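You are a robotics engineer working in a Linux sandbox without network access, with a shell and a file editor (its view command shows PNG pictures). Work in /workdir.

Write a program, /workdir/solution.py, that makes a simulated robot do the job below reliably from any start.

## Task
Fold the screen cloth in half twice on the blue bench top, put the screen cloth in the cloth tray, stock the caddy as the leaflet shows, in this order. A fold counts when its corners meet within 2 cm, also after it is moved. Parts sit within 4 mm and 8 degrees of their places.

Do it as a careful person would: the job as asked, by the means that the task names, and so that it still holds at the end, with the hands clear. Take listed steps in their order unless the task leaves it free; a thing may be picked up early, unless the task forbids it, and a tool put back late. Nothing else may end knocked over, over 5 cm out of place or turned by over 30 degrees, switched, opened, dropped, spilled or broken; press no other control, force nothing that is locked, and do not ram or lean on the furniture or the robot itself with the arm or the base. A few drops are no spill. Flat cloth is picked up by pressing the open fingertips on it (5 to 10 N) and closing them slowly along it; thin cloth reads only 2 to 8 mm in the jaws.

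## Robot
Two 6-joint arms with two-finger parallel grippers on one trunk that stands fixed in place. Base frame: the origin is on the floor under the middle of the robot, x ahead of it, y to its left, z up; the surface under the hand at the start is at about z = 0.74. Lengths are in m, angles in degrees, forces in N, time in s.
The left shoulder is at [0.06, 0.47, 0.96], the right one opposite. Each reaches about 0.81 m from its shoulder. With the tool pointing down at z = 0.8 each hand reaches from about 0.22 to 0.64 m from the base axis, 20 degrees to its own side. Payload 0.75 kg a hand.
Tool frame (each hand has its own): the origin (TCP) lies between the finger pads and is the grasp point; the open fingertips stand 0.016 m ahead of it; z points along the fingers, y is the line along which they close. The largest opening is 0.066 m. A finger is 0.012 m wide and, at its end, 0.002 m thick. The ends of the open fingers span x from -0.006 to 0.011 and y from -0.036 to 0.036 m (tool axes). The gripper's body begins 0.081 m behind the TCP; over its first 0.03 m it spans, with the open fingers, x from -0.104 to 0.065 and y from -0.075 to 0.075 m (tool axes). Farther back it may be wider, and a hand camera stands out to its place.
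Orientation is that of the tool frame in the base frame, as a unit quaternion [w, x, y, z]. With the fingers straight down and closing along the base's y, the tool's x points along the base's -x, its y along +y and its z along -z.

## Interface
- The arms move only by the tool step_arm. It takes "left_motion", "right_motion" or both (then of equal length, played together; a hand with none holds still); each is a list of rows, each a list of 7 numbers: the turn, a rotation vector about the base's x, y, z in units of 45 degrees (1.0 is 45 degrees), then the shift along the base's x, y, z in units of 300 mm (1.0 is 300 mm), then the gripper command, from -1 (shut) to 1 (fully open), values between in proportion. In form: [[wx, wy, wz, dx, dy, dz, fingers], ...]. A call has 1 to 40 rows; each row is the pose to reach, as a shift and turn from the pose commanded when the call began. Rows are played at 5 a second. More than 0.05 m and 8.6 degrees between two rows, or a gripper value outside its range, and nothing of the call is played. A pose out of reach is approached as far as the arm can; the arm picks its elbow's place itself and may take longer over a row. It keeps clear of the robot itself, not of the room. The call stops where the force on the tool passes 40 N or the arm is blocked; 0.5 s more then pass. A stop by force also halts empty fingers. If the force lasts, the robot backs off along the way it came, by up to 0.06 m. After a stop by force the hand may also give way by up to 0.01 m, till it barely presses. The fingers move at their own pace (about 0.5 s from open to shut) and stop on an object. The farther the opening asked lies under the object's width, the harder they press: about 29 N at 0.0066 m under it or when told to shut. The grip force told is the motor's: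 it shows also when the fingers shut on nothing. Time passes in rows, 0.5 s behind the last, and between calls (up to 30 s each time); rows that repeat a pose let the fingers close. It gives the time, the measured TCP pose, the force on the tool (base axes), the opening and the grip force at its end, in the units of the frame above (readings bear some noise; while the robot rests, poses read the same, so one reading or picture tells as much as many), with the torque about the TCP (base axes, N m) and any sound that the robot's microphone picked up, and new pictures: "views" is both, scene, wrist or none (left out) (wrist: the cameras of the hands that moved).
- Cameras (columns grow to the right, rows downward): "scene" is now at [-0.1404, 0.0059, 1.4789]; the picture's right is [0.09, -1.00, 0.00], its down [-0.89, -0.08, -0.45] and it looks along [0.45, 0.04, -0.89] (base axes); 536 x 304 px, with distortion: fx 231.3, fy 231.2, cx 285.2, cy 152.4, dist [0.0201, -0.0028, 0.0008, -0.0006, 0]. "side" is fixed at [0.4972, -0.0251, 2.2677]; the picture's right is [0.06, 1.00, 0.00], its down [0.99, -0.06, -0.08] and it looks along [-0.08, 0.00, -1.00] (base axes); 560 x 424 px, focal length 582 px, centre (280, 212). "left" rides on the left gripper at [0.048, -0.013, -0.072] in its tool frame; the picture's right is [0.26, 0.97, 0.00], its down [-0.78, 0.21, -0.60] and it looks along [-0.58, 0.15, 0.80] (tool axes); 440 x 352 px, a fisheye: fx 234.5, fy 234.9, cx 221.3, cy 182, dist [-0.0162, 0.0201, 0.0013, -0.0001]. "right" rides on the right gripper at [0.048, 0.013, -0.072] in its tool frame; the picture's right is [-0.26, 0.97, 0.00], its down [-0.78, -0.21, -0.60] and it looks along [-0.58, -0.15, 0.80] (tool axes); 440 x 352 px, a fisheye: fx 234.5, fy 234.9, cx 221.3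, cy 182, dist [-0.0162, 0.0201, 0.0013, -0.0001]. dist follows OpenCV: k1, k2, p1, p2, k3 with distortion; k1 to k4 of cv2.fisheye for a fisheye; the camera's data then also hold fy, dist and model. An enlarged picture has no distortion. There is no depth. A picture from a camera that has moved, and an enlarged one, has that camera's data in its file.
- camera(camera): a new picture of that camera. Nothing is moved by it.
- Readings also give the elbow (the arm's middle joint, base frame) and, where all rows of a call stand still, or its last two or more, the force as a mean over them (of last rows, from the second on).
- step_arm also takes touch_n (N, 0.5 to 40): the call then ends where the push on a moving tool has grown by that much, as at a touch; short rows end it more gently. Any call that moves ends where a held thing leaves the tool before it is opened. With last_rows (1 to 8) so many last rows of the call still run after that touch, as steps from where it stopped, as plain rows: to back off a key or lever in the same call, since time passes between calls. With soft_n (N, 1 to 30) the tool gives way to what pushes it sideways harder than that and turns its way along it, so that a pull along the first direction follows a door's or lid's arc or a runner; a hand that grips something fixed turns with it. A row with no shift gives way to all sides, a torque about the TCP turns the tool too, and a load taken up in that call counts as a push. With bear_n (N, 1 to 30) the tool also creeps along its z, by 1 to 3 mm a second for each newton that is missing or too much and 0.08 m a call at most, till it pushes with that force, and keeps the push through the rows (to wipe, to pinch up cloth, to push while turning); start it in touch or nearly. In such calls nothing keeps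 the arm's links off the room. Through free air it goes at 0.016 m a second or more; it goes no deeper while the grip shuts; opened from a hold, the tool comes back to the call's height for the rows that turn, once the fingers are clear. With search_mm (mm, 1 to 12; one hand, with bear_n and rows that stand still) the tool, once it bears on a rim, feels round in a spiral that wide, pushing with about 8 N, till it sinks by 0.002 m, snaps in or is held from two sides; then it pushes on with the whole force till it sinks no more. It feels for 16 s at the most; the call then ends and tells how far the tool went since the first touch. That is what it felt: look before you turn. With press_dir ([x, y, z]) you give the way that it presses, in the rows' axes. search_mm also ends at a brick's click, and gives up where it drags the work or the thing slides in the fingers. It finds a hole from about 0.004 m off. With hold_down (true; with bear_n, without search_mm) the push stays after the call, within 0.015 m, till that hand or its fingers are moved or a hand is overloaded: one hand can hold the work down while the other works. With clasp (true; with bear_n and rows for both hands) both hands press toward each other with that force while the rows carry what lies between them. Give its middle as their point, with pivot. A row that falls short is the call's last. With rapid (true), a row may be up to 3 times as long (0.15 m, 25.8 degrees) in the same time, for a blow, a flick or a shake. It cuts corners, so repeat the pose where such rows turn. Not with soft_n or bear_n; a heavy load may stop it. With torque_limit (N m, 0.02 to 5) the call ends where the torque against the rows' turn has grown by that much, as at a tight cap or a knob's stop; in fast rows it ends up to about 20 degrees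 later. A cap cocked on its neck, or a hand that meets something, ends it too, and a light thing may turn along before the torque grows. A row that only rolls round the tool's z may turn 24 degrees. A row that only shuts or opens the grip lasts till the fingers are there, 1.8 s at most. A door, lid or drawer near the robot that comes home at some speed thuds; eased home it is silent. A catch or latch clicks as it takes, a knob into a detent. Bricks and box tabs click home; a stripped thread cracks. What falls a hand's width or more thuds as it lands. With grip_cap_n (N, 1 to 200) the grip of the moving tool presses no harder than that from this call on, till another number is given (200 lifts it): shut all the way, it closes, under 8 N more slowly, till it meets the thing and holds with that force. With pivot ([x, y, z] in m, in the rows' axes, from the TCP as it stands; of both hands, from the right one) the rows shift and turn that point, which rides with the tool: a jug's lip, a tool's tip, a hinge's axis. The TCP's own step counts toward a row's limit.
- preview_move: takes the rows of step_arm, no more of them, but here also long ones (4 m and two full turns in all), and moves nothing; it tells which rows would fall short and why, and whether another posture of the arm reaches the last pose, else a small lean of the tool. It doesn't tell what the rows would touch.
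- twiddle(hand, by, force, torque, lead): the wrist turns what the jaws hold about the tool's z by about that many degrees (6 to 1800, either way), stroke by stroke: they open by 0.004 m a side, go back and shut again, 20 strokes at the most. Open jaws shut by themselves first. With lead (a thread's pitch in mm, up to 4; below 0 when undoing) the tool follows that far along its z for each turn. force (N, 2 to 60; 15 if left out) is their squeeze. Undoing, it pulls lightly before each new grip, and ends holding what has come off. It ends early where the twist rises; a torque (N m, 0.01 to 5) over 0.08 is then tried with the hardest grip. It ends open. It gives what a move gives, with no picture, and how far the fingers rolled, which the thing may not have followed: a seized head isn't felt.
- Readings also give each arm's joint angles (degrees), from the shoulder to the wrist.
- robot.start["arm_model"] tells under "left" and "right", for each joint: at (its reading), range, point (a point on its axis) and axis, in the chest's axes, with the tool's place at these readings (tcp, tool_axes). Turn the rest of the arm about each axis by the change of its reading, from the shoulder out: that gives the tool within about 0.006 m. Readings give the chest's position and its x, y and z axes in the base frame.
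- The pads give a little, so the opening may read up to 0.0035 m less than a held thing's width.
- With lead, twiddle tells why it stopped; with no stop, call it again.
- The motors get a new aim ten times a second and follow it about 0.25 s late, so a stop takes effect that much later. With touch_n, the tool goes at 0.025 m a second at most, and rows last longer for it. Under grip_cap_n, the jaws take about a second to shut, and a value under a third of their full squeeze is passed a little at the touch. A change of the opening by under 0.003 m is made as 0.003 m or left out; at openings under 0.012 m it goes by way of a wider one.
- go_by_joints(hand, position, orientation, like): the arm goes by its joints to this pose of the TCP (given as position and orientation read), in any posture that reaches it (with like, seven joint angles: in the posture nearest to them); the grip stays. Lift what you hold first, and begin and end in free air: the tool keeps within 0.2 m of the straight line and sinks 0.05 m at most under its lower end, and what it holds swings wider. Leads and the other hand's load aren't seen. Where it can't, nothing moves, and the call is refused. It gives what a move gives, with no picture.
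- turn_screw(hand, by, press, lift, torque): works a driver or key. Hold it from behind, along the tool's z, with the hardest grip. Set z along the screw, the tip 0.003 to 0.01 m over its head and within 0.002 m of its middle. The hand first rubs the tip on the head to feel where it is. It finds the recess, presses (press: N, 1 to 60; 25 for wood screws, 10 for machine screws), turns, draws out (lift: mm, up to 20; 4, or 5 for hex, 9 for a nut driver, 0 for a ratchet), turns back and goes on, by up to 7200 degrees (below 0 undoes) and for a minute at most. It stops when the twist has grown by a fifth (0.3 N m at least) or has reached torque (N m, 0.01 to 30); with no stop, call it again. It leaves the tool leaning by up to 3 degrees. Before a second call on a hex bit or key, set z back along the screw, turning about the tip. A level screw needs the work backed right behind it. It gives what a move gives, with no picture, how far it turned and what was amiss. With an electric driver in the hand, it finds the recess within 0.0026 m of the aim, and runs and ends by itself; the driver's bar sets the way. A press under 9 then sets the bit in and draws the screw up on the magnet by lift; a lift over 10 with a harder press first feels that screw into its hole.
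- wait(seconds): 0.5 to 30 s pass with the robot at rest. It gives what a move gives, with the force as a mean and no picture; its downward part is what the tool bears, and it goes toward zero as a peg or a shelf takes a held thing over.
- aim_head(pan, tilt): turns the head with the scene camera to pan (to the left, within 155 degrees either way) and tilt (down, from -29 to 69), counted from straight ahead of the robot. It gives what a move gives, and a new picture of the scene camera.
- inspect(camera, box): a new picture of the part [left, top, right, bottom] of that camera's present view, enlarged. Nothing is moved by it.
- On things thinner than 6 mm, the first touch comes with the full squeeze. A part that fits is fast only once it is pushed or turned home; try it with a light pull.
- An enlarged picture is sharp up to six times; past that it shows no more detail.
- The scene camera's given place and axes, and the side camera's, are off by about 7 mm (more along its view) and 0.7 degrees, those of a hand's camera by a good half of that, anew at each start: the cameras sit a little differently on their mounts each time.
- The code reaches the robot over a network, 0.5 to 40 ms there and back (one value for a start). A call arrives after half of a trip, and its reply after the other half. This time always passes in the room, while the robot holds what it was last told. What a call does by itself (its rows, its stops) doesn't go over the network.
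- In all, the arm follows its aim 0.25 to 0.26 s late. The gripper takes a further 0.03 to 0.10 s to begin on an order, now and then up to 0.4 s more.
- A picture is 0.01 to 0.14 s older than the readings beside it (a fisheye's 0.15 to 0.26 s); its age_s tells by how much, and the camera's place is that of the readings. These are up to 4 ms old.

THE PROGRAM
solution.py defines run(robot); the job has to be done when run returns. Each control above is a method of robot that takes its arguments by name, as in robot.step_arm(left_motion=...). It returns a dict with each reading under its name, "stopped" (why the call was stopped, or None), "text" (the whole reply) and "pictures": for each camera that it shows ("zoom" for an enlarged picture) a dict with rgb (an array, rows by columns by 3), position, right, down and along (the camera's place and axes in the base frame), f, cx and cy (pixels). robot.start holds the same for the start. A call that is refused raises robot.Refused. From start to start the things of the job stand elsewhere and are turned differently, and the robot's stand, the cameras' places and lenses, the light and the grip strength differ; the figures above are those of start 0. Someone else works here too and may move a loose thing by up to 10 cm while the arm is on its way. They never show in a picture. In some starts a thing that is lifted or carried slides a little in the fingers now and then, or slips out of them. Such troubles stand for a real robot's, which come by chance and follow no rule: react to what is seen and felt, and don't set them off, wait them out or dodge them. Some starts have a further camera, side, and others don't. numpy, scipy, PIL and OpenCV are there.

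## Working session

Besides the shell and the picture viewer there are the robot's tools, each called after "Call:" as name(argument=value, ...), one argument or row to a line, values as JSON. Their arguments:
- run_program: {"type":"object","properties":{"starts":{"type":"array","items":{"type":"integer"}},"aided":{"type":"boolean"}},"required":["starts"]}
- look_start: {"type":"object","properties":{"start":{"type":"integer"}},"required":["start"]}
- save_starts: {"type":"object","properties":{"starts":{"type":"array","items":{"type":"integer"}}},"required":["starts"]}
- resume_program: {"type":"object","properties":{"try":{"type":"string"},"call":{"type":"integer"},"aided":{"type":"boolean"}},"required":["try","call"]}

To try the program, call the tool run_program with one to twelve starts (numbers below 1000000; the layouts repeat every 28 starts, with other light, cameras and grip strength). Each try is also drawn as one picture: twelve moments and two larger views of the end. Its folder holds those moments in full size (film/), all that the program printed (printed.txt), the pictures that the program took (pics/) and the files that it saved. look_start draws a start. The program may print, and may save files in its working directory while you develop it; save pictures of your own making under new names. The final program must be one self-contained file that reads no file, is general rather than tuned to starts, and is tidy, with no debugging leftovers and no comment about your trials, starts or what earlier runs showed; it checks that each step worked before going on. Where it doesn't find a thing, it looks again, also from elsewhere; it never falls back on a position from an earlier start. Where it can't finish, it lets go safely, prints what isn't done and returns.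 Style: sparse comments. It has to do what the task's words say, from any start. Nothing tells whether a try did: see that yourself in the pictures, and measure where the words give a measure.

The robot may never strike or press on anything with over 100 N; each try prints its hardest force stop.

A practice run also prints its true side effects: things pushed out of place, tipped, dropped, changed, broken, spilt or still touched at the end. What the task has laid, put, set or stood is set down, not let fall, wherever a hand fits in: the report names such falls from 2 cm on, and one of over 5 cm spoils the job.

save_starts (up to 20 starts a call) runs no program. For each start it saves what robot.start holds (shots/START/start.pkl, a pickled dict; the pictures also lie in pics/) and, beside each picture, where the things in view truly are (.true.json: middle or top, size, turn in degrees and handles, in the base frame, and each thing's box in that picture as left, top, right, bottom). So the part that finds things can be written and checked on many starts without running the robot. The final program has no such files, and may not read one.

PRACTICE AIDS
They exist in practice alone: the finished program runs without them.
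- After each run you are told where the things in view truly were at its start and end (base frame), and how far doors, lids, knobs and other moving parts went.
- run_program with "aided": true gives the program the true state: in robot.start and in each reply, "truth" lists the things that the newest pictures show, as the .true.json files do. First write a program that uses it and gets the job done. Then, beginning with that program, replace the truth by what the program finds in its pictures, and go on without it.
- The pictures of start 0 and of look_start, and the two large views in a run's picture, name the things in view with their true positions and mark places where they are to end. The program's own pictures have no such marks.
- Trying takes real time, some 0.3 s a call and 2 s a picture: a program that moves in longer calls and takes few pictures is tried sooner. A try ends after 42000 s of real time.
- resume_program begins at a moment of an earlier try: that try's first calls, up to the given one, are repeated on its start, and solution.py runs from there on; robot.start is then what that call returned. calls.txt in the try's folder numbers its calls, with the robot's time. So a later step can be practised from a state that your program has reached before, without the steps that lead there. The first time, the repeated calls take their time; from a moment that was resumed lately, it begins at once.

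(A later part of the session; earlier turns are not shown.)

```bash
cd /workdir && cat src/a_base.py src/b_rig.py src/c_room.py
```

```text
"""Fold the screen cloth twice, lay it in its tray and stock the cleaning caddy."""
import cv2
import numpy as np
from scipy.ndimage import gaussian_filter1d
from scipy.optimize import least_squares
from scipy.spatial import cKDTree
from scipy.spatial.transform import Rotation

HANDS = ("left", "right")
BENCH = 0.74
CLOTH_Z = BENCH + 0.001
CLOTH_SIDE = 0.30
TIP = 0.016
PAD_X = 0.003
FULL_GAP = 0.066
STIFFNESS = 1300
UP = np.array([0.0, 0.0, 1.0])


class Failed(Exception):
    pass


def norm(v):
    return np.linalg.norm(v, axis=-1)


def unit(v):
    v = np.asarray(v, float)
    return v / (norm(v)[..., None] + 1e-12)


def left_of(v):
    return np.stack([-v[..., 1], v[..., 0]], -1)


def cross2(a, b):
    return a[..., 0] * b[..., 1] - a[..., 1] * b[..., 0]


def bearing(v):
    return np.degrees(np.arctan2(v[..., 1], v[..., 0]))


def toward(degrees):
    return np.stack([np.cos(np.radians(degrees)), np.sin(np.radians(degrees))], -1)


def wrap(degrees):
    return (degrees + 180) % 360 - 180


def at(xy, z):
    xy = np.asarray(xy, float)[..., :2]
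    return np.concatenate([xy, np.broadcast_to(z, xy.shape[:-1])[..., None]], -1)


def turn(v):
    return cv2.Rodrigues(np.asarray(v, float))[0]


def turn_of(R):
    return Rotation.from_matrix(R).as_rotvec()


def axes(pose):
    """A pose is x, y, z, heading of the tool's -x, tilt of the fingers toward it, roll."""
    h, t, r = np.radians(pose[3:6])
    return turn([0, 0, h]) @ turn([0, -t, 0]) @ turn([r, 0, 0]) @ np.diag([-1.0, 1.0, -1.0])


def pose_of(p, R):
    h, t, r = Rotation.from_matrix(R @ np.diag([-1.0, 1.0, -1.0])).as_euler("ZYX", degrees=True)
    return np.array([*p, h, -t, r])


def raised(pose, by):
    return np.asarray(pose, float) + [0, 0, by, 0, 0, 0]


def rigid_fit(a, b):
    """Angle in degrees and shift that lay the plane points a on b."""
    a0, b0 = a - a.mean(0), b - b.mean(0)
    angle = np.degrees(np.arctan2(cross2(a0, b0).sum(), (a0 * b0).sum()))
    return angle, b.mean(0) - spun(a.mean(0), angle)


def spun(xy, degrees):
    xy, way = np.asarray(xy), toward(degrees)
    return xy[..., :1] * way + xy[..., 1:] * left_of(way)


class View:
    """A picture with its lens; p and R are the camera's calibrated place and axes."""

    def __init__(self, picture, owner):
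        self.owner = owner
        self.rgb = np.asarray(picture["rgb"], np.float32)
        self.f = np.array([picture["f"], picture.get("fy", picture["f"])])
        self.centre = np.array([picture["cx"], picture["cy"]])
        self.lens, self.dist = picture.get("model"), picture.get("dist")
        R = Rotation.from_matrix(np.array([picture[k] for k in ("right", "down", "along")]).T).as_matrix()
        self.given = self.p, self.R = np.array(picture["position"], float), R
        self.size = np.array(self.rgb.shape[1::-1])
        self.likeness = {}

    def bend(self, d):
        x, y, z = d[..., 0], d[..., 1], d[..., 2]
        if self.lens == "fisheye":
            r = np.hypot(x, y) + 1e-12
            t = np.arctan2(r, z)
            return d[..., :2] * (t * np.polyval([*self.dist[::-1], 1], t * t) / r)[..., None]
        z = np.maximum(z, 1e-3)
        a, b = x / z, y / z
        if self.dist is None:
            return np.stack([a, b], -1)
        k1, k2, p1, p2, k3 = self.dist
        r2 = np.minimum(a * a + b * b, 4)
        m = 1 + r2 * (k1 + r2 * (k2 + r2 * k3))
        return np.stack([a * m + 2 * p1 * a * b + p2 * (r2 + 2 * a * a),
                         b * m + 2 * p2 * a * b + p1 * (r2 + 2 * b * b)], -1)

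    def pixel(self, points):
        return self.centre + self.f * self.bend((np.asarray(points) - self.p) @ self.R)

    def rays(self, pixels):
        want = (np.asarray(pixels, float) - self.centre) / self.f
        guess = want.copy()
        for _ in range(8):
            if self.lens == "fisheye":
                t = norm(guess)[..., None] + 1e-12
                d = np.concatenate([guess / t * np.sin(t), np.cos(t)], -1)
            else:
                d = at(guess, 1.0)
            guess += want - self.bend(d)
        return unit(d)

    def ground(self, pixels, z):
        return meet_level(self.p, self.R, self.rays(pixels), z)

    def shows(self, pixels, margin=2):
        return ((pixels >= margin) & (pixels < self.size - 1 - margin)).all(-1)


def meet_level(p, R, rays, z):
    d = rays @ R.T
    return p[:2] + d[..., :2] * ((z - p[2]) / np.minimum(d[..., 2], -1e-3))[..., None]


def sample(image, pixels, outside=0.0):
    flat = np.asarray(pixels, np.float32).reshape(-1, 2)
    n = len(flat)
    grid = np.concatenate([flat, np.zeros((1024 - n % 1024, 2), np.float32)]).reshape(-1, 1024, 2)
    out = cv2.remap(image, grid, None, cv2.INTER_LINEAR, borderValue=(outside,) * 4)
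    return out.reshape((-1,) + image.shape[2:])[:n].reshape(pixels.shape[:-1] + image.shape[2:])


def blur(image, sigma):
    return cv2.GaussianBlur(np.asarray(image, np.float32), (0, 0), sigma)


def disc(radius):
    return cv2.getStructuringElement(cv2.MORPH_ELLIPSE, (2 * radius + 1,) * 2)


def grown(mask, radius):
    change = cv2.dilate if radius > 0 else cv2.erode
    return change(mask.astype(np.uint8), disc(abs(radius))) > 0


class Arm:
    JOINTS = [0, 1, 3, 4, 5, 6]
    REACH = 0.592
    SAG = np.radians([0, -3.0, -1.27, -2.0, -0.95, 0])
    STICK = np.radians([[0.18, 0.33, 0.21, 0.16, 0.23, 0.21], [0, 1.82, 0.84, 0, 0, 0]])

    def __init__(self, start, hand):
        model, chest = start["arm_model"][hand], np.array(start["chest position"])
        self.home = np.radians(model["at"])[self.JOINTS]
        self.range = np.radians(model["range"])[self.JOINTS] + [0.025, -0.025]
        self.points = np.array(model["point"])[self.JOINTS] + chest
        self.dirs = unit(np.array(model["axis"])[self.JOINTS])
        self.tcp = np.array(model["tcp"]) + chest
        self.tool = Rotation.from_matrix(np.array(model["tool_axes"]).T).as_matrix()
        self.shoulder = self.points[1].copy()
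        self.hand_length = norm(self.tcp - self.points[4])
        self.aim, self.doubt = None, 0.0
        self.order = float(np.clip(start[hand + "_finger_gap"], 0, FULL_GAP))

    def chain(self, q):
        R, t, points, dirs = np.eye(3), np.zeros(3), [], []
        for point, axis, angle in zip(self.points, self.dirs, q - self.home):
            points.append(R @ point + t)
            dirs.append(R @ axis)
            Q = turn(dirs[-1] * angle)
            R, t = Q @ R, Q @ (t - points[-1]) + points[-1]
        return R @ self.tcp + t, R @ self.tool, np.array(points), np.array(dirs)

    def forward(self, q):
        return self.chain(q)[:2]

    def inverse(self, p, R, q, reach=REACH + 0.012):
        wrist = p - R[:, 2] * self.hand_length - self.points[1]
        p = p - unit(wrist) * max(0.0, norm(wrist) - reach)
        for _ in range(40):
            here, now, points, dirs = self.chain(q)
            miss = np.r_[p - here, turn_of(R @ now.T)]
            if np.abs(miss).max() < 2e-5:
                break
            J = np.c_[np.cross(dirs, here - points), dirs].T
            step = np.linalg.solve(J.T @ J + 1e-6 * np.eye(6), J.T @ miss)
            q = q + step / max(1.0, np.abs(step).max() / 0.3)
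        return q

    def band(self, q):
        """A joint rests while its aim leads it by its sag, give or take its friction; both grow with the lever."""
        tcp, _, points, dirs = self.chain(q)
        lever = (np.cross(UP, np.array([tcp, points[4], points[4], tcp, tcp, tcp]) - points) * dirs).sum(1)
        return self.SAG * lever, self.STICK[0] + self.STICK[1] * np.abs(lever)

    def aimed(self, q):
        return self.inverse(*self.aim, q)

    def guess_aim(self, q, sagged):
        self.aim, self.doubt = self.forward(q + sagged * self.band(q)[0]), 4.0

    def learn_aim(self, q, expected):
        """Corrects the reckoned aim by how far the joints are from where they should have come to rest."""
        limit = np.radians(0.4 + self.doubt)
        gain = self.doubt / (self.doubt + 1)
        self.aim = self.forward(self.aimed(q) + gain * np.clip(q - expected, -limit, limit))
        self.doubt = gain + 0.03

    def stretch(self, pose):
        return norm(pose[:3] - axes(pose)[:, 2] * self.hand_length - self.shoulder)

    def outward(self, xy):
        return bearing(np.asarray(xy)[..., :2] - self.shoulder[:2])

    def unwound(self, pose):
        """The same pose, its heading counted the way that the wrist can roll to it."""
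        pose = np.array(pose, float)
        out = self.outward(pose)
        pose[3] = out + wrap(pose[3] - out)
        return pose


class Calibration:
    """Errors of the scene camera, the joints and the hand cameras, fitted to all that was seen."""
    SPAN = {"scene": slice(0, 6), "left": slice(6, 21), "right": slice(21, 36)}
    HAND_SPREAD = np.r_[[0.005] * 3, np.radians([0.4] * 3 + [1.5, 1, 1, 3, 3, 2]), [0.008] * 3]
    SPREAD = np.r_[[0.009] * 3, np.radians([0.7] * 3), HAND_SPREAD, HAND_SPREAD]

    def __init__(self, arms):
        self.arms, self.x, self.terms = arms, np.zeros(36), []

    def joint_error(self, hand, x=None):
        x = (self.x if x is None else x)[self.SPAN[hand]]
        arm = self.arms[hand]
        return x[6:12], x[12:] + arm.tcp - arm.forward(arm.home + x[6:12])[0]

    def carried(self, hand, q, p, R, x=None):
        """Where something truly is that the readings at joints q put at p, R."""
        offset, shift = self.joint_error(hand, x)
        (a, A), (b, B) = self.arms[hand].forward(q), self.arms[hand].forward(q + offset)
        return B @ A.T @ (p - a) + b + shift, B @ A.T @ R

    def mounted(self, view, x):
        (p, R), error = view.given, x[self.SPAN[view.owner]]
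        return p + R @ error[:3], R @ turn(error[3:6])

    def camera(self, view, x):
        p, R = self.mounted(view, x)
        return (p, R) if view.owner == "scene" else self.carried(view.owner, view.q, p, R, x)

    def place(self, view):
        view.p, view.R = self.camera(view, self.x)
        if view.owner != "scene":
            view.tool = self.carried(view.owner, view.q, *view.read_tool)
        return view

    def add_tips(self, view, tips, pixels):
        p, R = view.read_tool
        points, rays = p + tips @ R.T, view.rays(pixels)

        def miss(x):
            c, C = self.mounted(view, x)
            return np.cross(unit((points - c) @ C), rays)[:, :2].ravel() / 0.004
        self.terms.append(((view.owner,), miss))

    def add_shared(self, view, pixels, scene, scene_pixels, z, spread, across=None):
        """Points on a level that both views show; with across, only that direction is known."""
        rays, scene_rays = view.rays(pixels), scene.rays(scene_pixels)

        def miss(x):
            d = meet_level(*self.camera(view, x), rays, z) - meet_level(*self.camera(scene, x), scene_rays, z)
            return (d.ravel() if across is None else (d * across).sum(1)) / spread
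        self.terms.append(((view.owner, "scene"), miss))

    def solve(self, rounds=4):
        for _ in range(rounds):
            H, g = np.eye(36), self.x / self.SPREAD
            for owners, miss in self.terms:
                r = miss(self.x)
                J = np.zeros((len(r), 36))
                for i in np.concatenate([np.arange(36)[self.SPAN[o]] for o in owners]):
                    x = self.x.copy()
                    x[i] += 1e-3 * self.SPREAD[i]
                    J[:, i] = (miss(x) - r) / 1e-3
                w = 1 / (1 + (r / 1.5) ** 2)
                H, g = H + J.T @ (J * w[:, None]), g + J.T @ (r * w)
            self.x = self.x - np.linalg.solve(H, g) * self.SPREAD
        for hand, arm in self.arms.items():
            arm.shoulder = arm.points[1] + self.joint_error(hand)[1]


class Rig:
    """The robot in calibrated poses, with the sag and friction of its joints made up for."""

    def __init__(self, robot):
        self.robot, self.reading = robot, dict(robot.start)
        self.arms = {hand: Arm(robot.start, hand) for hand in HANDS}
        self.calibration = Calibration(self.arms)
        self.whole, self.head = View(robot.start["pictures"]["scene"], "scene"), None
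        for hand, arm in self.arms.items():
            arm.guess_aim(self.joints(hand), 0.8)

    def take(self, reply):
        self.reading.update(reply)
        return reply

    def read_tool(self, hand):
        w, x, y, z = self.reading[hand + "_orientation"]
        return np.array(self.reading[hand + "_position"]), Rotation.from_quat([x, y, z, w]).as_matrix()

    def joints(self, hand):
        rough = np.radians(self.reading[hand + "_joint angles"])[Arm.JOINTS]
        return self.arms[hand].inverse(*self.read_tool(hand), rough)

    def pose(self, hand):
        true = self.calibration.carried(hand, self.joints(hand), *self.read_tool(hand))
        return self.arms[hand].unwound(pose_of(*true))

    def gap(self, hand):
        return self.reading[hand + "_finger_gap"]

    def aim_head(self, pan, tilt):
        if self.head != (pan, tilt):
            self.head = pan, tilt
            self.whole = View(self.take(self.robot.aim_head(pan=pan, tilt=tilt))["pictures"]["scene"], "scene")

    def scene(self):
        self.whole = View(self.robot.camera(camera="scene")["pictures"]["scene"], "scene")
        return self.calibration.place(self.whole)

    def zoom(self, points):
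        """An enlarged scene picture that holds these points."""
        pixels = self.calibration.place(self.whole).pixel(np.reshape(points, (-1, 3)))
        size = self.whole.size
        half = size / 2 * np.clip(((np.ptp(pixels, axis=0) + 6) / size).max(), 1 / 6, 1)
        middle = np.clip((pixels.min(0) + pixels.max(0)) / 2, half, size - half)
        box = [int(v) for v in np.r_[middle - half, middle + half]]
        return self.calibration.place(View(self.robot.inspect(camera="scene", box=box)["pictures"]["zoom"], "scene"))

    def wrist(self, hand, box=None):
        if box is None:
            view = View(self.robot.camera(camera=hand)["pictures"][hand], hand)
        else:
            view = View(self.robot.inspect(camera=hand, box=[int(v) for v in box])["pictures"]["zoom"], hand)
        view.q, view.read_tool, view.gap = self.joints(hand), self.read_tool(hand), self.gap(hand)
        return self.calibration.place(view)

    def send(self, steps, **options):
        """Plays rows of turn (radians), shift and opening, keeping track of the aims; False if they were cut short."""
        motions = {hand + "_motion": np.c_[rows[:, :3] / (np.pi / 4), rows[:, 3:6] / 0.3,
                                           np.clip(2 * rows[:, 6] / FULL_GAP - 1, -1, 1)].tolist() for hand, rows in steps.items()}
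        reply = self.take(self.robot.step_arm(**motions, **options))
        short = "approached as far as" in reply["text"]
        for hand, arm in self.arms.items():
            if hand in steps:
                last = steps[hand][-1]
                arm.aim, arm.order = (arm.aim[0] + last[3:6], turn(last[:3]) @ arm.aim[1]), last[6]
            if reply["stopped"] or short and hand in steps:
                arm.guess_aim(self.joints(hand), 0 if reply["stopped"] else 1)
        return not (reply["stopped"] or short)

    def move(self, paths, gaps=None, pace=0.03, rest=1, **options):
        """Leads each hand through its poses, all in step; False if the way was cut short."""
        paths = {h: np.array([self.pose(h)] + [self.arms[h].unwound(p) for p in np.reshape(path, (-1, 6))])
                 for h, path in paths.items()}
        spans = np.max([[norm(np.diff(p[:, :3], axis=0)), norm(np.diff(p[:, 3:], axis=0)) * 0.005] for p in paths.values()], axis=0)
        counts = (np.maximum(spans[0] / pace, spans[1] / 0.0275)).astype(int) + 1
        marks = np.concatenate([k + np.linspace(0, 1, n + 1)[1:] for k, n in enumerate(counts)])
        ease = [0.45, 0.13] if spans[:, -1].max() / counts[-1] > 0.009 else []
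        marks = np.r_[marks[:-1], marks[-1] - np.array(ease + [0] * (rest + 1)) / counts[-1]]
        for hand, gap in (gaps or {}).items():
            self.arms[hand].order = gap
        for part in np.array_split(marks, (len(marks) + 39) // 40):
            steps, expected = {}, {}
            for hand, path in paths.items():
                poses = np.array([np.interp(part, np.arange(len(path)), column) for column in path.T]).T
                steps[hand], expected[hand] = self.rows(hand, poses)
            if not self.send(steps, **options):
                return False
        for hand, q in expected.items():
            self.arms[hand].learn_aim(self.joints(hand), q)
        return True

    def rows(self, hand, poses):
        """Rows that bring the hand to these poses, and the joint angles that they should end in."""
        arm, q, rows = self.arms[hand], self.joints(hand), []
        offset, shift = self.calibration.joint_error(hand)
        sag, friction = arm.band(q)
        lead, expected, step = arm.aimed(q) - q - sag, q, np.zeros(6)
        for pose in poses:
            q_next = np.clip(arm.inverse(pose[:3] - shift, axes(pose), q + offset, Arm.REACH + 0.003) - offset, *arm.range.T)
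            sag, friction = arm.band(q_next)
            lead, q = np.clip(lead + 30 * (q_next - q), -friction, friction), q_next
            expected = np.clip(expected, q + lead - friction, q + lead + friction)
            p, R = arm.forward(q + sag + lead)
            change = np.r_[turn_of(R @ arm.aim[1].T @ turn(step[:3]).T), p - arm.aim[0] - step[3:]]
            change /= max(1.0, norm(change[:3]) / np.radians(8.4), norm(change[3:]) / 0.049)
            step = np.r_[turn_of(turn(change[:3]) @ turn(step[:3])), step[3:] + change[3:]]
            rows.append([*step, arm.order])
        return np.array(rows), expected

    def push(self, steps, **options):
        """Plain rows of turn (degrees), shift and opening, which keep whatever the hand bears on."""
        return self.send({hand: np.reshape(rows, (-1, 7)) * np.r_[[np.pi / 180] * 3, [1] * 4] for hand, rows in steps.items()}, **options)

    def press(self, goals, force):
        """Lowers hands that are on their way down till they bear on what lies under them; True if all do.

        The push comes from the shoulder alone, so that the fingers do not creep.
        """
        free = {hand: np.clip(self.reading[hand + "_force"][2], 2, 7) for hand in goals}
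        for _ in range(12):
            steps = {}
            for hand, goal in goals.items():
                pose, load = self.pose(hand), self.reading[hand + "_force"][2] - free[hand]
                if load < force - 1.5:
                    fall, lever = np.clip(pose[2] - goal[2], 0, 0.006) * (load < 2), pose[:3] - self.arms[hand].shoulder
                    swing = np.cross(UP, lever) / (lever[:2] @ lever[:2]) * min((force - load) / STIFFNESS * 0.8, 0.006 - fall)
                    level = np.clip(np.degrees(turn_of(axes(goal) @ axes(pose).T)) * [0.5, 0.5, 0], -0.5, 0.5)
                    steps[hand] = [*level + np.degrees(swing), *np.cross(swing, lever) - fall * UP, self.arms[hand].order]
            if not steps or not self.push(steps):
                return not steps
        return False

    def grip(self, gaps, rows=1, rest=0, **options):
        steps = {hand: np.r_[np.linspace(self.arms[hand].order, gap, rows + 1)[1:], [gap] * rest] for hand, gap in gaps.items()}
        return self.send({hand: np.c_[np.zeros((len(step), 6)), step] for hand, step in steps.items()}, **options)


def block(low, high, step=0.016):
    sides = [np.linspace(a, b, int(np.ceil((b - a) / step)) + 1) for a, b in zip(low, high)]
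    return np.stack(np.meshgrid(*sides), -1).reshape(-1, 3)


FINGER = np.array([[TIP, 0.006, 0.002], [-0.007, 0.013, 0.012], [-0.027, 0.020, 0.022], [-0.037, 0.024, 0.026],
                   [-0.050, 0.030, 0.028], [-0.075, 0.022, 0.028]])
BODY = {hand: np.vstack([block([-0.022, -0.077, -0.074], [0.022, 0.077, -0.074]),
                         block([-0.037, -0.077, -0.094], [0.033, 0.077, -0.094]),
                         block([0.041, y - 0.014, -0.097], [0.069, y + 0.014, -0.069], 0.028),
                         block([-0.115, -0.022, -0.14], [-0.06, 0.022, -0.097], 0.028),
                         *[at(0.037 * toward(np.arange(0, 360, 45)), z) for z in (-0.12, -0.15, -0.18)]])
        for hand, y in zip(HANDS, (-0.016, 0.016))}


def finger_points(side, gap):
    levels = np.arange(TIP, -0.076, -0.0113)
    wide, thick = (np.interp(-levels, -FINGER[:, 0], FINGER[:, k]) for k in (1, 2))
    return np.vstack([np.c_[PAD_X + x * wide, side * (gap / 2 + y * thick), levels]
                      for x, y in ((-1, 0.2), (-1, 1), (0, 1), (1, 1), (1, 0.2))])


def hand_points(hand, gap):
    """Points on the hand's outside, in its tool frame."""
    return np.vstack([finger_points(-1, gap), finger_points(1, gap), BODY[hand]])


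class Solid:
    """An upright box with rounded corners; without sides it is a cylinder."""

    def __init__(self, centre, top, sides=(0, 0), radius=0.0, angle=0.0):
        self.centre, self.top, self.angle = np.array(centre[:2], float), top, angle
        self.half, self.radius = np.array(sides) / 2, radius

    def distance(self, points):
        out = np.abs(spun(points[..., :2] - self.centre, -self.angle)) - self.half
        beside = norm(np.maximum(out, 0)) + np.minimum(out.max(-1), 0) - self.radius
        above = points[..., 2] - self.top
        return np.hypot(np.maximum(beside, 0), np.maximum(above, 0)) + np.minimum(np.maximum(beside, above), 0)


TRUNK = Solid((0, 0), 0.84, (0.36, 1.4))


def clearance(points, solids):
    return min([0.1] + [solid.distance(points).min() for solid in solids])


def swept(hand, poses, gap):
    points = hand_points(hand, gap)
    return np.vstack([points @ axes(pose).T + pose[:3] for pose in poses])
```

```bash
cd /workdir && cat src/c_see.py src/c_things.py
```

```text
FINGER_RIM = np.array([[0.0108, 0.0068, 0.005], [0.0082, 0.0005, TIP], [-0.0023, 0.0, TIP], [-0.0062, 0.001, 0.005]])


def find_tips(views):
    """The outer corners of the two open fingertips: tool points and their pixels."""
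    view = views[-1]
    (p, R), (c, C) = view.read_tool, view.given
    light = blur(np.log(np.max([v.rgb.max(2) for v in views], axis=0) + 20), 0.7)
    shifts = np.stack(np.meshgrid(*[np.arange(-24, 24.1, 0.5)] * 2), -1).reshape(-1, 2)
    tips, pixels = [], []
    for side in (-1, 1):
        rim = (FINGER_RIM + [0, view.gap / 2, 0]) * [1, side, 1]
        rim_pixels = view.centre + view.f * view.bend((p + rim @ R.T - c) @ C)
        score = 0
        for a, b in zip(rim_pixels[:-1], rim_pixels[1:]):
            out = left_of(unit(b - a)) * -np.sign(cross2(b - a, rim_pixels.mean(0) - a))
            line = np.linspace(a, b, 10)[1:-1] + shifts[:, None]
            score = score + np.minimum(sample(light, line + 1.2 * out) - sample(light, line - 1.2 * out), 0.8).mean(1)
        if score.max() < 0.8:
            return None
        tips.append(rim[1])
        pixels.append(rim_pixels[1] + shifts[score.argmax()])
    return np.array(tips), np.array(pixels)


def yellow(rgb):
    r, g, b = np.moveaxis(rgb, -1, 0)
    return (g - b > 0.2 * g + 12) & (g > 0.64 * r) & (g < 1.08 * r) & (r > 0.42 * np.percentile(r, 97))


def blue(rgb):
    r, g, b = np.moveaxis(rgb, -1, 0)
    return (b - r > 0.3 * b + 6) & (b > 1.1 * g) & (g > 1.1 * r)


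def pale(rgb):
    return (np.ptp(rgb, axis=-1) < 0.22 * rgb.max(-1)) & (rgb.max(-1) > 0.45 * np.percentile(rgb.max(-1), 97))


def largest(mask):
    count, labels, stats, _ = cv2.connectedComponentsWithStats(mask.astype(np.uint8))
    return labels == 1 + stats[1:, cv2.CC_STAT_AREA].argmax() if count > 1 else np.zeros_like(mask, bool)


def cloth_rim(view, ground=blue):
    """Pixels where the cloth borders on what it lies on, and their outward directions."""
    rgb = blur(view.rgb, 0.8)
    contours = cv2.findContours(yellow(rgb).astype(np.uint8), cv2.RETR_EXTERNAL, cv2.CHAIN_APPROX_NONE)[0]
    if not contours:
        return np.zeros((0, 2)), np.zeros((0, 2))
    least = max(map(cv2.contourArea, contours)) / 12
    rims = [gaussian_filter1d(c[:, 0].astype(float), 1.5, axis=0, mode="wrap") for c in contours if cv2.contourArea(c) >= least]
    rim = np.vstack(rims)
    out = left_of(unit(np.vstack([np.roll(r, -3, 0) - np.roll(r, 3, 0) for r in rims])))
    steps = np.arange(-4, 4.1, 0.25)
    across = sample(rgb[..., 0] - rgb[..., 2], rim[:, None] + out[:, None] * steps[:, None])
    inner, outer = across[:, :4].mean(1, keepdims=True), across[:, -4:].mean(1, keepdims=True)
    share = np.clip((across - outer) / np.maximum(inner - outer, 1), 0, 1).mean(1)
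    good = (sample(ground(rgb).astype(np.float32), rim + 4 * out) > 0.9) & view.shows(rim, 6)
    return (rim + out * (8.25 * share - 4.125)[:, None])[good], out[good]


def rim_on_bench(view, pixels, out, z=CLOTH_Z):
    points = view.ground(pixels, z)
    normals = left_of(unit(view.ground(pixels + left_of(out), z) - points))
    return points, normals * np.sign((normals * (view.ground(pixels + out, z) - points)).sum(1))[:, None]


def match_rim(rig, view, scene):
    """Ties a hand camera to the scene camera by the cloth's rim; False if they do not agree."""
    calibration = rig.calibration
    scene_pixels, scene_out = cloth_rim(scene)
    pixels, out = cloth_rim(view)
    if min(len(pixels), len(scene_pixels)) < 60:
        return False
    known, known_normals = rim_on_bench(calibration.place(scene), scene_pixels, scene_out)
    keep = np.linspace(0, len(pixels) - 1, 60).astype(int)
    pixels, out = pixels[keep], out[keep]
    tree = cKDTree(np.c_[known, 0.04 * known_normals])
    before = calibration.x.copy(), list(calibration.terms)
    for reach, spread in ((0.06, 0.02), (0.025, 0.008), (0.012, 0.003)):
        points, normals = rim_on_bench(calibration.place(view), pixels, out)
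        distance, nearest = tree.query(np.c_[points, 0.04 * normals])
        good = distance < reach
        if good.sum() < 20:
            calibration.x, calibration.terms = before
            return False
        calibration.terms = list(before[1])
        calibration.add_shared(view, pixels[good], scene, scene_pixels[nearest[good]], CLOTH_Z, spread,
                               known_normals[nearest[good]])
        calibration.solve(2)
    calibration.place(scene)
    return True


def quad_corners(points, normals):
    """Corners, anticlockwise, of the square rim, of which one side may be hidden; None if more is."""
    if len(points) < 40:
        return None
    outs = toward(np.degrees(np.angle(np.exp(4j * np.radians(bearing(normals))).sum())) / 4 + np.array([0, 90, 180, 270]))
    sides = [points[normals @ out > 0.85] for out in outs]
    sides = [side[np.abs(side @ out - np.median(side @ out)) < 0.02] if len(side) else side for side, out in zip(sides, outs)]
    seen = [len(side) > 8 and np.ptp(side @ left_of(out)) > 0.1 for side, out in zip(sides, outs)]
    if sum(seen) < 3:
        return None
    sides = [sides[k] if seen[k] else sides[k - 2] + outs[k] * (CLOTH_SIDE - 0.002) for k in range(4)]
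    corners = []
    for pair in ((0, 1), (1, 2), (2, 3), (3, 0)):
        corner = sum(outs[k] * np.median(sides[k] @ outs[k]) for k in pair)
        for _ in range(2):
            lines = []
            for k in pair:
                far = norm(sides[k] - corner)
                near = sides[k][far <= max(0.07, far.min() + 0.06, np.sort(far)[5])].astype(np.float32)
                dx, dy, x, y = cv2.fitLine(near, cv2.DIST_L1, 0, 1e-4, 1e-3)[:, 0]
                lines.append(([-dy, dx], dx * y - dy * x))
            corner = np.linalg.lstsq(*map(np.array, zip(*lines)), rcond=None)[0]
        corners.append(corner)
    return np.array(corners, float)


# Log red over green, log blue over green, log brightness over the bench's; then their spreads.
SHADES = {"bench": (-0.41, 0.33, -0.1, 0.11, 0.1, 0.45), "black": (0.0, 0.03, -0.9, 0.08, 0.08, 0.33),
          "grey": (-0.04, 0.06, -0.35, 0.08, 0.08, 0.45), "white": (-0.02, 0.0, 0.25, 0.08, 0.07, 0.42),
          "teal": (-1.05, 0.05, -0.2, 0.3, 0.1, 0.6), "green": (-0.76, -0.42, -0.4, 0.2, 0.2, 0.6),
          "orange": (0.6, -0.85, 0.1, 0.13, 0.25, 0.6), "pink": (0.38, 0.18, 0.1, 0.13, 0.09, 0.55),
          "purple": (0.32, 0.7, -0.2, 0.17, 0.17, 0.6), "red": (0.95, 0.1, -0.1, 0.25, 0.14, 0.6)}
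BENCH_TONE = np.array([-0.39, 0.325, 0])
CADDY_TOP = BENCH + 0.0288
HOLE_FLOOR = BENCH + 0.005
RING = 0.0045


def unhidden(view):
    """The pixels that neither the robot's plate nor the fingers cover."""
    grid = np.stack(np.meshgrid(*[np.arange(4, n + 4, 8) for n in view.size]), -1)
    behind = view.ground(grid, TRUNK.top)[..., 0] if view.p[2] > TRUNK.top else np.ones(grid.shape[:2])
    mask = (cv2.resize(behind, None, fx=8, fy=8)[:view.size[1], :view.size[0]] > TRUNK.half[0] + 0.005).astype(np.uint8)
    if view.owner != "scene":
        p, R = view.tool
        for side in (-1, 1):
            points = finger_points(side, view.gap)
            for level in np.arange(TIP, -0.04, -0.0113):
                pixels = view.pixel(p + points[np.abs(points[:, 2] - level + 0.006) < 0.008] @ R.T)
                cv2.fillConvexPoly(mask, cv2.convexHull(np.clip(pixels, -4000, 4000).astype(np.int32)), 0)
    return grown(mask, -2).astype(np.float32)


def likeness(view, shade):
    """How well each pixel shows a shade, from 0 to 1; "any" tells which pixels count.

    The bench is the colour standard, and it tints what lies in shadow.
    """
    if not view.likeness:
        r, g, b = np.moveaxis(np.log(blur(view.rgb, 0.6) + 12), -1, 0)
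        seen = np.stack([r - g, b - g, np.maximum(np.maximum(r, g), b)], -1)
        bench = (np.abs(seen[..., :2] - BENCH_TONE[:2]) < 0.2).all(-1)
        seen -= np.median(seen[bench], axis=0) - BENCH_TONE if bench.mean() > 0.03 else [0, 0, np.log(135)]
        view.likeness["any"] = unhidden(view)
        for name, s in SHADES.items():
            off = seen - s[:3]
            if name != "bench":
                tint = np.clip(off @ BENCH_TONE / (BENCH_TONE @ BENCH_TONE), 0, np.clip(0.15 - 0.5 * off[..., 2], 0, 0.4))
                off -= tint[..., None] * BENCH_TONE
            far = ((off / s[3:]) ** 2).sum(-1)
            view.likeness[name] = np.exp(-far ** 1.5 / 6).astype(np.float32) * view.likeness["any"]
    return view.likeness[shade]


def facing(eye, axis):
    """Axes of a round thing: toward the eye, sideways, along it."""
    side = unit(np.cross(axis, eye))
    return np.stack([np.cross(side, axis), side, np.broadcast_to(axis, side.shape)], -2)


class Part:
    """A round thing: its hole in the caddy, where it is held, and its outline as height, radius, shade; all in mm."""

    def __init__(self, name, hole, hold, *outline):
        self.name, self.hole, self.hold, self.shade = name, np.array(hole) / 1000, hold / 1000, outline[0][2]
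        self.levels, self.radii = np.array([point[:2] for point in outline]).T / 1000
        self.shades = [point[2] for point in outline]
        self.height, self.radius = self.levels[-1], self.radii[0]
        self.ring = self.radius + 0.0015 + RING / 2
        self.bands = []
        for k in range(1, len(outline)):
            if k == 1 or self.shades[k] != self.shades[k - 1]:
                self.bands.append((self.shades[k], []))
            (r0, r1), (z0, z1) = self.radii[k - 1:k + 1], self.levels[k - 1:k + 1]
            count = int(np.hypot(r1 - r0, z1 - z0) / 0.014) + 1
            for share in (np.arange(count) + 0.5) / count:
                r, z = r0 + (r1 - r0) * share, z0 + (z1 - z0) * share
                for c, s in toward(np.array([-52, 0, 52] + [130, -130] * int(r1 == 0))):
                    self.bands[-1][1].append((r * c, r * s, z, (z1 - z0) * c * r / count, (r0 - r1) * r / count))
        for side in (-1, 1):
            self.bands.append(("bench", [(0, side * (self.radius + 0.005), z, 1e-4, 5e-5) for z in np.linspace(0.1, 0.9, 4) * self.height]))
        self.bands.append(("bench", [(self.radius + 0.006, 0, 0, 1e-4, 1e-4), (-max(self.radii[-2], 0.01) - 0.006, 0, self.height, 1e-4, 1e-4)]))

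    def width(self, z):
        return 2 * np.interp(z, self.levels, self.radii)

    def evidence(self, views, feet, axis=UP):
        """How well the pictures bear out that the part is there, from 0 to 1; every band has to fit."""
        eyes = [unit(view.p - feet - axis * self.height / 2) for view in views]
        frames = [facing(eye, axis) for eye in eyes]
        total = weights = 0
        for shade, marks in self.bands:
            marks, fit, seen, area = np.array(marks), 0, 0, 1e-9
            for view, eye, frame in zip(views, eyes, frames):
                pixels = view.pixel(feet[..., None, :] + marks[:, :3] @ frame)
                shown = np.maximum((frame[..., ::2, :] * eye[..., None, :]).sum(-1) @ marks[:, 3:].T, 0)
                fit = fit + (sample(likeness(view, shade), pixels) * shown).sum(-1)
                seen = seen + (sample(likeness(view, "any"), pixels) * shown).sum(-1)
                area = area + shown.sum(-1)
            least = 0.25 if shade == "bench" else 0.04
            total = total + np.sqrt(area) * np.log(least + (1 - least) * (fit + 0.02 * area) / (seen + 0.1 * area))
            weights = weights + np.sqrt(area)
        return np.exp(total / weights)

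    def edges(self, eye, foot, axis):
        """The visible edges: points from the foot, ways out of the shade and along the edge, and the shades."""
        frame = facing(eye - foot, axis)
        eye = frame @ (eye - foot)
        found, hidden_below = [], 2
        for k in range(1, len(self.levels)):
            (r0, r1), (z0, z1), shade = self.radii[k - 1:k + 1], self.levels[k - 1:k + 1], self.shades[k]
            hidden = (r0 + (r1 - r0) / (z1 - z0 + 1e-6) * (eye[2] - z0)) / eye[0]
            if z1 - z0 > 0.005 and abs(hidden) < 0.8:
                for z in np.arange(z0 + 0.002, z1, 0.004):
                    for c, s in toward(np.degrees(np.arccos(hidden)) * np.array([-1, 1])):
                        found.append((shade, [c * self.width(z) / 2, s * self.width(z) / 2, z], [c, s, 0], [(r1 - r0) * c, (r1 - r0) * s, z1 - z0]))
            for c, s in toward(np.arange(0, 360, 7.5 if k == 1 else 15)) if r0 > 0.006 else ():
                if c > hidden + max(0.35, 0.004 / eye[0]) and (c < hidden_below or shade != self.shades[k - 1]):
                    found.append((shade, [r0 * c, r0 * s, z0], unit([(r0 - r1) * c, (r0 - r1) * s, z0 - z1]), [-s, c, 0]))
            hidden_below = hidden
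        shades, *vectors = map(np.array, zip(*found))
        sight = vectors[0][:, None] + (eye - vectors[0])[:, None] * np.linspace(0.02, 0.6, 30)[:, None]
        free = ((norm(sight[..., :2]) > self.width(sight[..., 2]) / 2 - 0.0005) | (sight[..., 2] > self.height)).all(1)
        return *(v[free] @ frame for v in vectors), shades[free]

    def opening(self, play):
        return self.width(self.hold - 0.008) + play

    def solids(self, foot):
        """The standing part as a stack of cylinders."""
        steps = [k for k in range(len(self.levels) - 1) if self.radii[k] > self.radii[k + 1:].max() + 0.0015]
        return [Solid(foot, foot[2] + (self.levels[k] + self.levels[k + 1]) / 2, radius=self.radii[k:].max()) for k in steps]


# In the leaflet's order.
PARTS = [
    Part("screen spray", (-28.9, 31), 66, (0, 16, "teal"), (43, 16, "teal"), (66, 16, "white"), (78.5, 16, "teal"),
         (81.5, 11, "teal"), (93, 11, "white"), (93, 7, "white"), (108, 7, "white"), (108, 0, "white")),
    Part("solvent bottle", (-88.2, 31), 58, (0, 19, "white"), (38.5, 19, "white"), (61, 19, "black"), (69, 19, "white"),
         (80, 10, "white"), (92.5, 10, "black"), (92.5, 5, "black"), (106, 2, "black"), (106, 0, "black")),
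    Part("air blower", (86.65, 31), 46, (0, 22, "orange"), (44, 22, "orange"), (55, 19.2, "orange"), (64, 13, "orange"),
         (69, 7.5, "orange"), (108, 2, "black"), (108, 0, "black")),
    Part("finger cot tube", (25.4, 31), 58, (0, 14.5, "grey"), (32, 14.5, "grey"), (54.6, 14.5, "white"), (60, 14.5, "grey"),
         (70, 15, "black"), (70, 0, "black")),
    Part("sticker tub", (86.65, -34.5), 50, (0, 17.5, "pink"), (49.4, 17.5, "pink"), (58, 18, "white"), (58, 0, "white")),
    Part("inspection torch", (25.4, -34.5), 78, (0, 11.5, "purple"), (64.5, 11.5, "purple"), (72, 14, "purple"), (84, 14, "black"),
         (84, 11, "black"), (84, 0, "grey")),
    Part("lens brush", (-28.9, -34.5), 47, (0, 10.5, "red"), (49.6, 10.5, "red"), (52, 7.5, "red"), (62, 6.5, "any"),
         (80, 9, "black"), (80, 0, "black")),
    Part("swab tube", (-88.2, -34.5), 72, (0, 13, "green"), (41, 13, "green"), (64, 13, "white"), (74, 13, "green"),
         (86, 13.5, "white"), (86, 0, "white"))]


def climb(score, start, steps, rounds=3):
    """The best place near a start, by grids that get finer."""
    grid = np.stack(np.meshgrid(*[np.arange(-2, 3)] * len(steps)), -1).reshape(-1, len(steps))
    for k in range(rounds):
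        places = start + grid * steps / 2 ** k
        scores = score(places)
        start = places[scores.argmax()]
    return start, scores.max()


def find_standing(part, views, low, high, solids=()):
    """The likeliest foot of a standing part between two corners and beside some solids, and how sure that is."""
    def score(xy):
        return part.evidence(views, at(xy, BENCH))
    places = block([*low, BENCH], [*high, BENCH], 0.005)
    for solid in solids:
        places = places[solid.distance(places + 0.02 * UP) > 0.005]
    best = places[np.argsort(-score(places))[:5], :2]
    xy, sure = max((climb(score, xy, [0.003] * 2) for xy in best), key=lambda found: found[1])
    return at(xy, BENCH), sure


def fit_edges(view, place, freedoms, outs, alongs, shades, reaches):
    """Moves a model, place(change), till its edges lie on the picture's; a change of 1 is a likely one."""
    change, tones = np.zeros(freedoms), np.log(blur(view.rgb, 0.8) + 30)
    for reach in reaches:
        points = place(change)
        pixels, scale = view.pixel(points), view.f[0] / norm(points - view.p).mean()
        normals = left_of(unit(view.pixel(points + 0.001 * unit(alongs)) - pixels))
        normals *= np.sign((normals * (view.pixel(points + 0.001 * outs) - pixels)).sum(1))[:, None]
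        steps, half = np.arange(-reach * scale - 0.5, reach * scale + 0.6, 0.25), max(1.5, 0.0008 * scale)
        line = pixels[:, None] + normals[:, None] * steps[:, None]

        def drop(image, by):
            return sample(image, line - by * normals[:, None]) - sample(image, line + by * normals[:, None])
        fits = sum(drop(likeness(view, shade), half) * (shades == shade)[:, None] for shade in set(shades))
        response = np.sqrt(np.maximum(fits, 0)) * norm(drop(tones, 0.7)) * (sample(likeness(view, "any"), line + half * normals[:, None]) > 0.9)
        best = response.argmax(1)
        good = (fits[np.arange(len(best)), best] > 0.15) & (response.max(1) > 0.03) & (best > 0) & (best < len(steps) - 1)
        found, noise = line[np.arange(len(best)), best], max(0.4, 0.15 * reach * scale)

        def miss(x):
            d = ((view.pixel(place(x)) - found) * normals).sum(1)[good] / noise
            return np.r_[0.5 * np.sign(d) * np.sqrt(np.log1p(d * d)), x]
        change = least_squares(miss, change, method="lm").x
    return change, good & (np.abs(((view.pixel(place(change)) - found) * normals).sum(1)) < 2 * noise)


def fit_part(part, view, foot, axis, ways, turns, reaches, above=-1.0, shape=np.eye(3)):
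    """The part's foot and axis by its edges, and the share of them found; it may shift along ways and turn about its hold."""
    points, *others = part.edges(view.p, foot, axis)
    points, outs, alongs, shades = (column[points @ axis > above] for column in (points @ shape, *others))
    ways, turns, hold = np.reshape(ways, (-1, 3)), np.reshape(turns, (-1, 3)), axis * part.hold

    def place(change, points=points):
        return foot + hold + change[:len(ways)] @ ways + (points - hold) @ turn(change[len(ways):] @ turns).T
    change, found = fit_edges(view, place, len(ways) + len(turns), outs, alongs, shades, reaches)
    foot, top = place(change, np.array([[0, 0, 0], axis]))
    return foot, top - foot, found.mean()


def fit_caddy(view, caddy, reaches):
    """The middles of the holes by the edges of their rings, and the share of each ring found."""
    holes = at(caddy[:2] + spun([part.hole for part in PARTS], caddy[2]), CADDY_TOP)
    ways, middle = at(toward(np.arange(0, 360, 15)), 0), holes.mean(0)
    rows = [(hole + way * (part.ring + side * RING / 2), side * way, np.cross(UP, way), part.shade)
            for hole, part in zip(holes, PARTS) for way in ways for side in (-1, 1)]
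    points, outs, alongs, shades = map(np.array, zip(*rows))

    def place(change, points=points):
        return middle + change[:3] * [0.006, 0.006, 0.003] + (points - middle) @ turn(change[3:] * np.radians([0.8, 0.8, 3])).T
    change, found = fit_edges(view, place, 6, outs, alongs, shades, reaches)
    return place(change, holes), found.reshape(len(PARTS), -1).mean(1)


def plan_view(image, view, low, high, z, step):
    """A picture redrawn on a level, rows along x and columns along y."""
    xy = np.stack(np.meshgrid(*[np.arange(a, b, step) for a, b in zip(low, high)], indexing="ij"), -1)
    return sample(image, view.pixel(at(xy, z))), xy


def find_caddy(views, low, high, step=0.002):
    """The caddy's middle and angle by its coloured rings, and how sure that is."""
    offsets = np.arange(-17, 18) * step
    distance, rings = np.hypot(*np.meshgrid(offsets, offsets)), []
    for part in PARTS:
        plans, xy = zip(*[plan_view(likeness(view, part.shade), view, low, high, CADDY_TOP, step) for view in views])
        on, off = np.abs(distance - part.ring) < 0.002, np.abs(np.abs(distance - part.ring) - 0.006) < 0.002
        rings.append(blur(np.maximum(cv2.filter2D(np.mean(plans, axis=0), -1, on / on.sum() - off / off.sum()), 0), 0.8))

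    def score(places):
        return np.mean([sample(ring, ((places[:, :2] + spun(part.hole, places[:, 2]) - low) / step)[:, ::-1])
                        for part, ring in zip(PARTS, rings)], axis=0)
    angles = np.arange(0, 360, 1.5)
    places = np.vstack([np.c_[xy[0].reshape(-1, 2)[ring.argmax()] - spun(part.hole, angles), angles] for part, ring in zip(PARTS, rings)])
    return climb(score, places[score(places).argmax()], [0.002, 0.002, 1.0], 4)


def fit_standing(part, view, foot):
    foot, _, share = fit_part(part, view, foot, UP, np.diag([0.004, 0.004, 0.002]), [], (0.005, 0.0025, 0.0015))
    return foot, share
```

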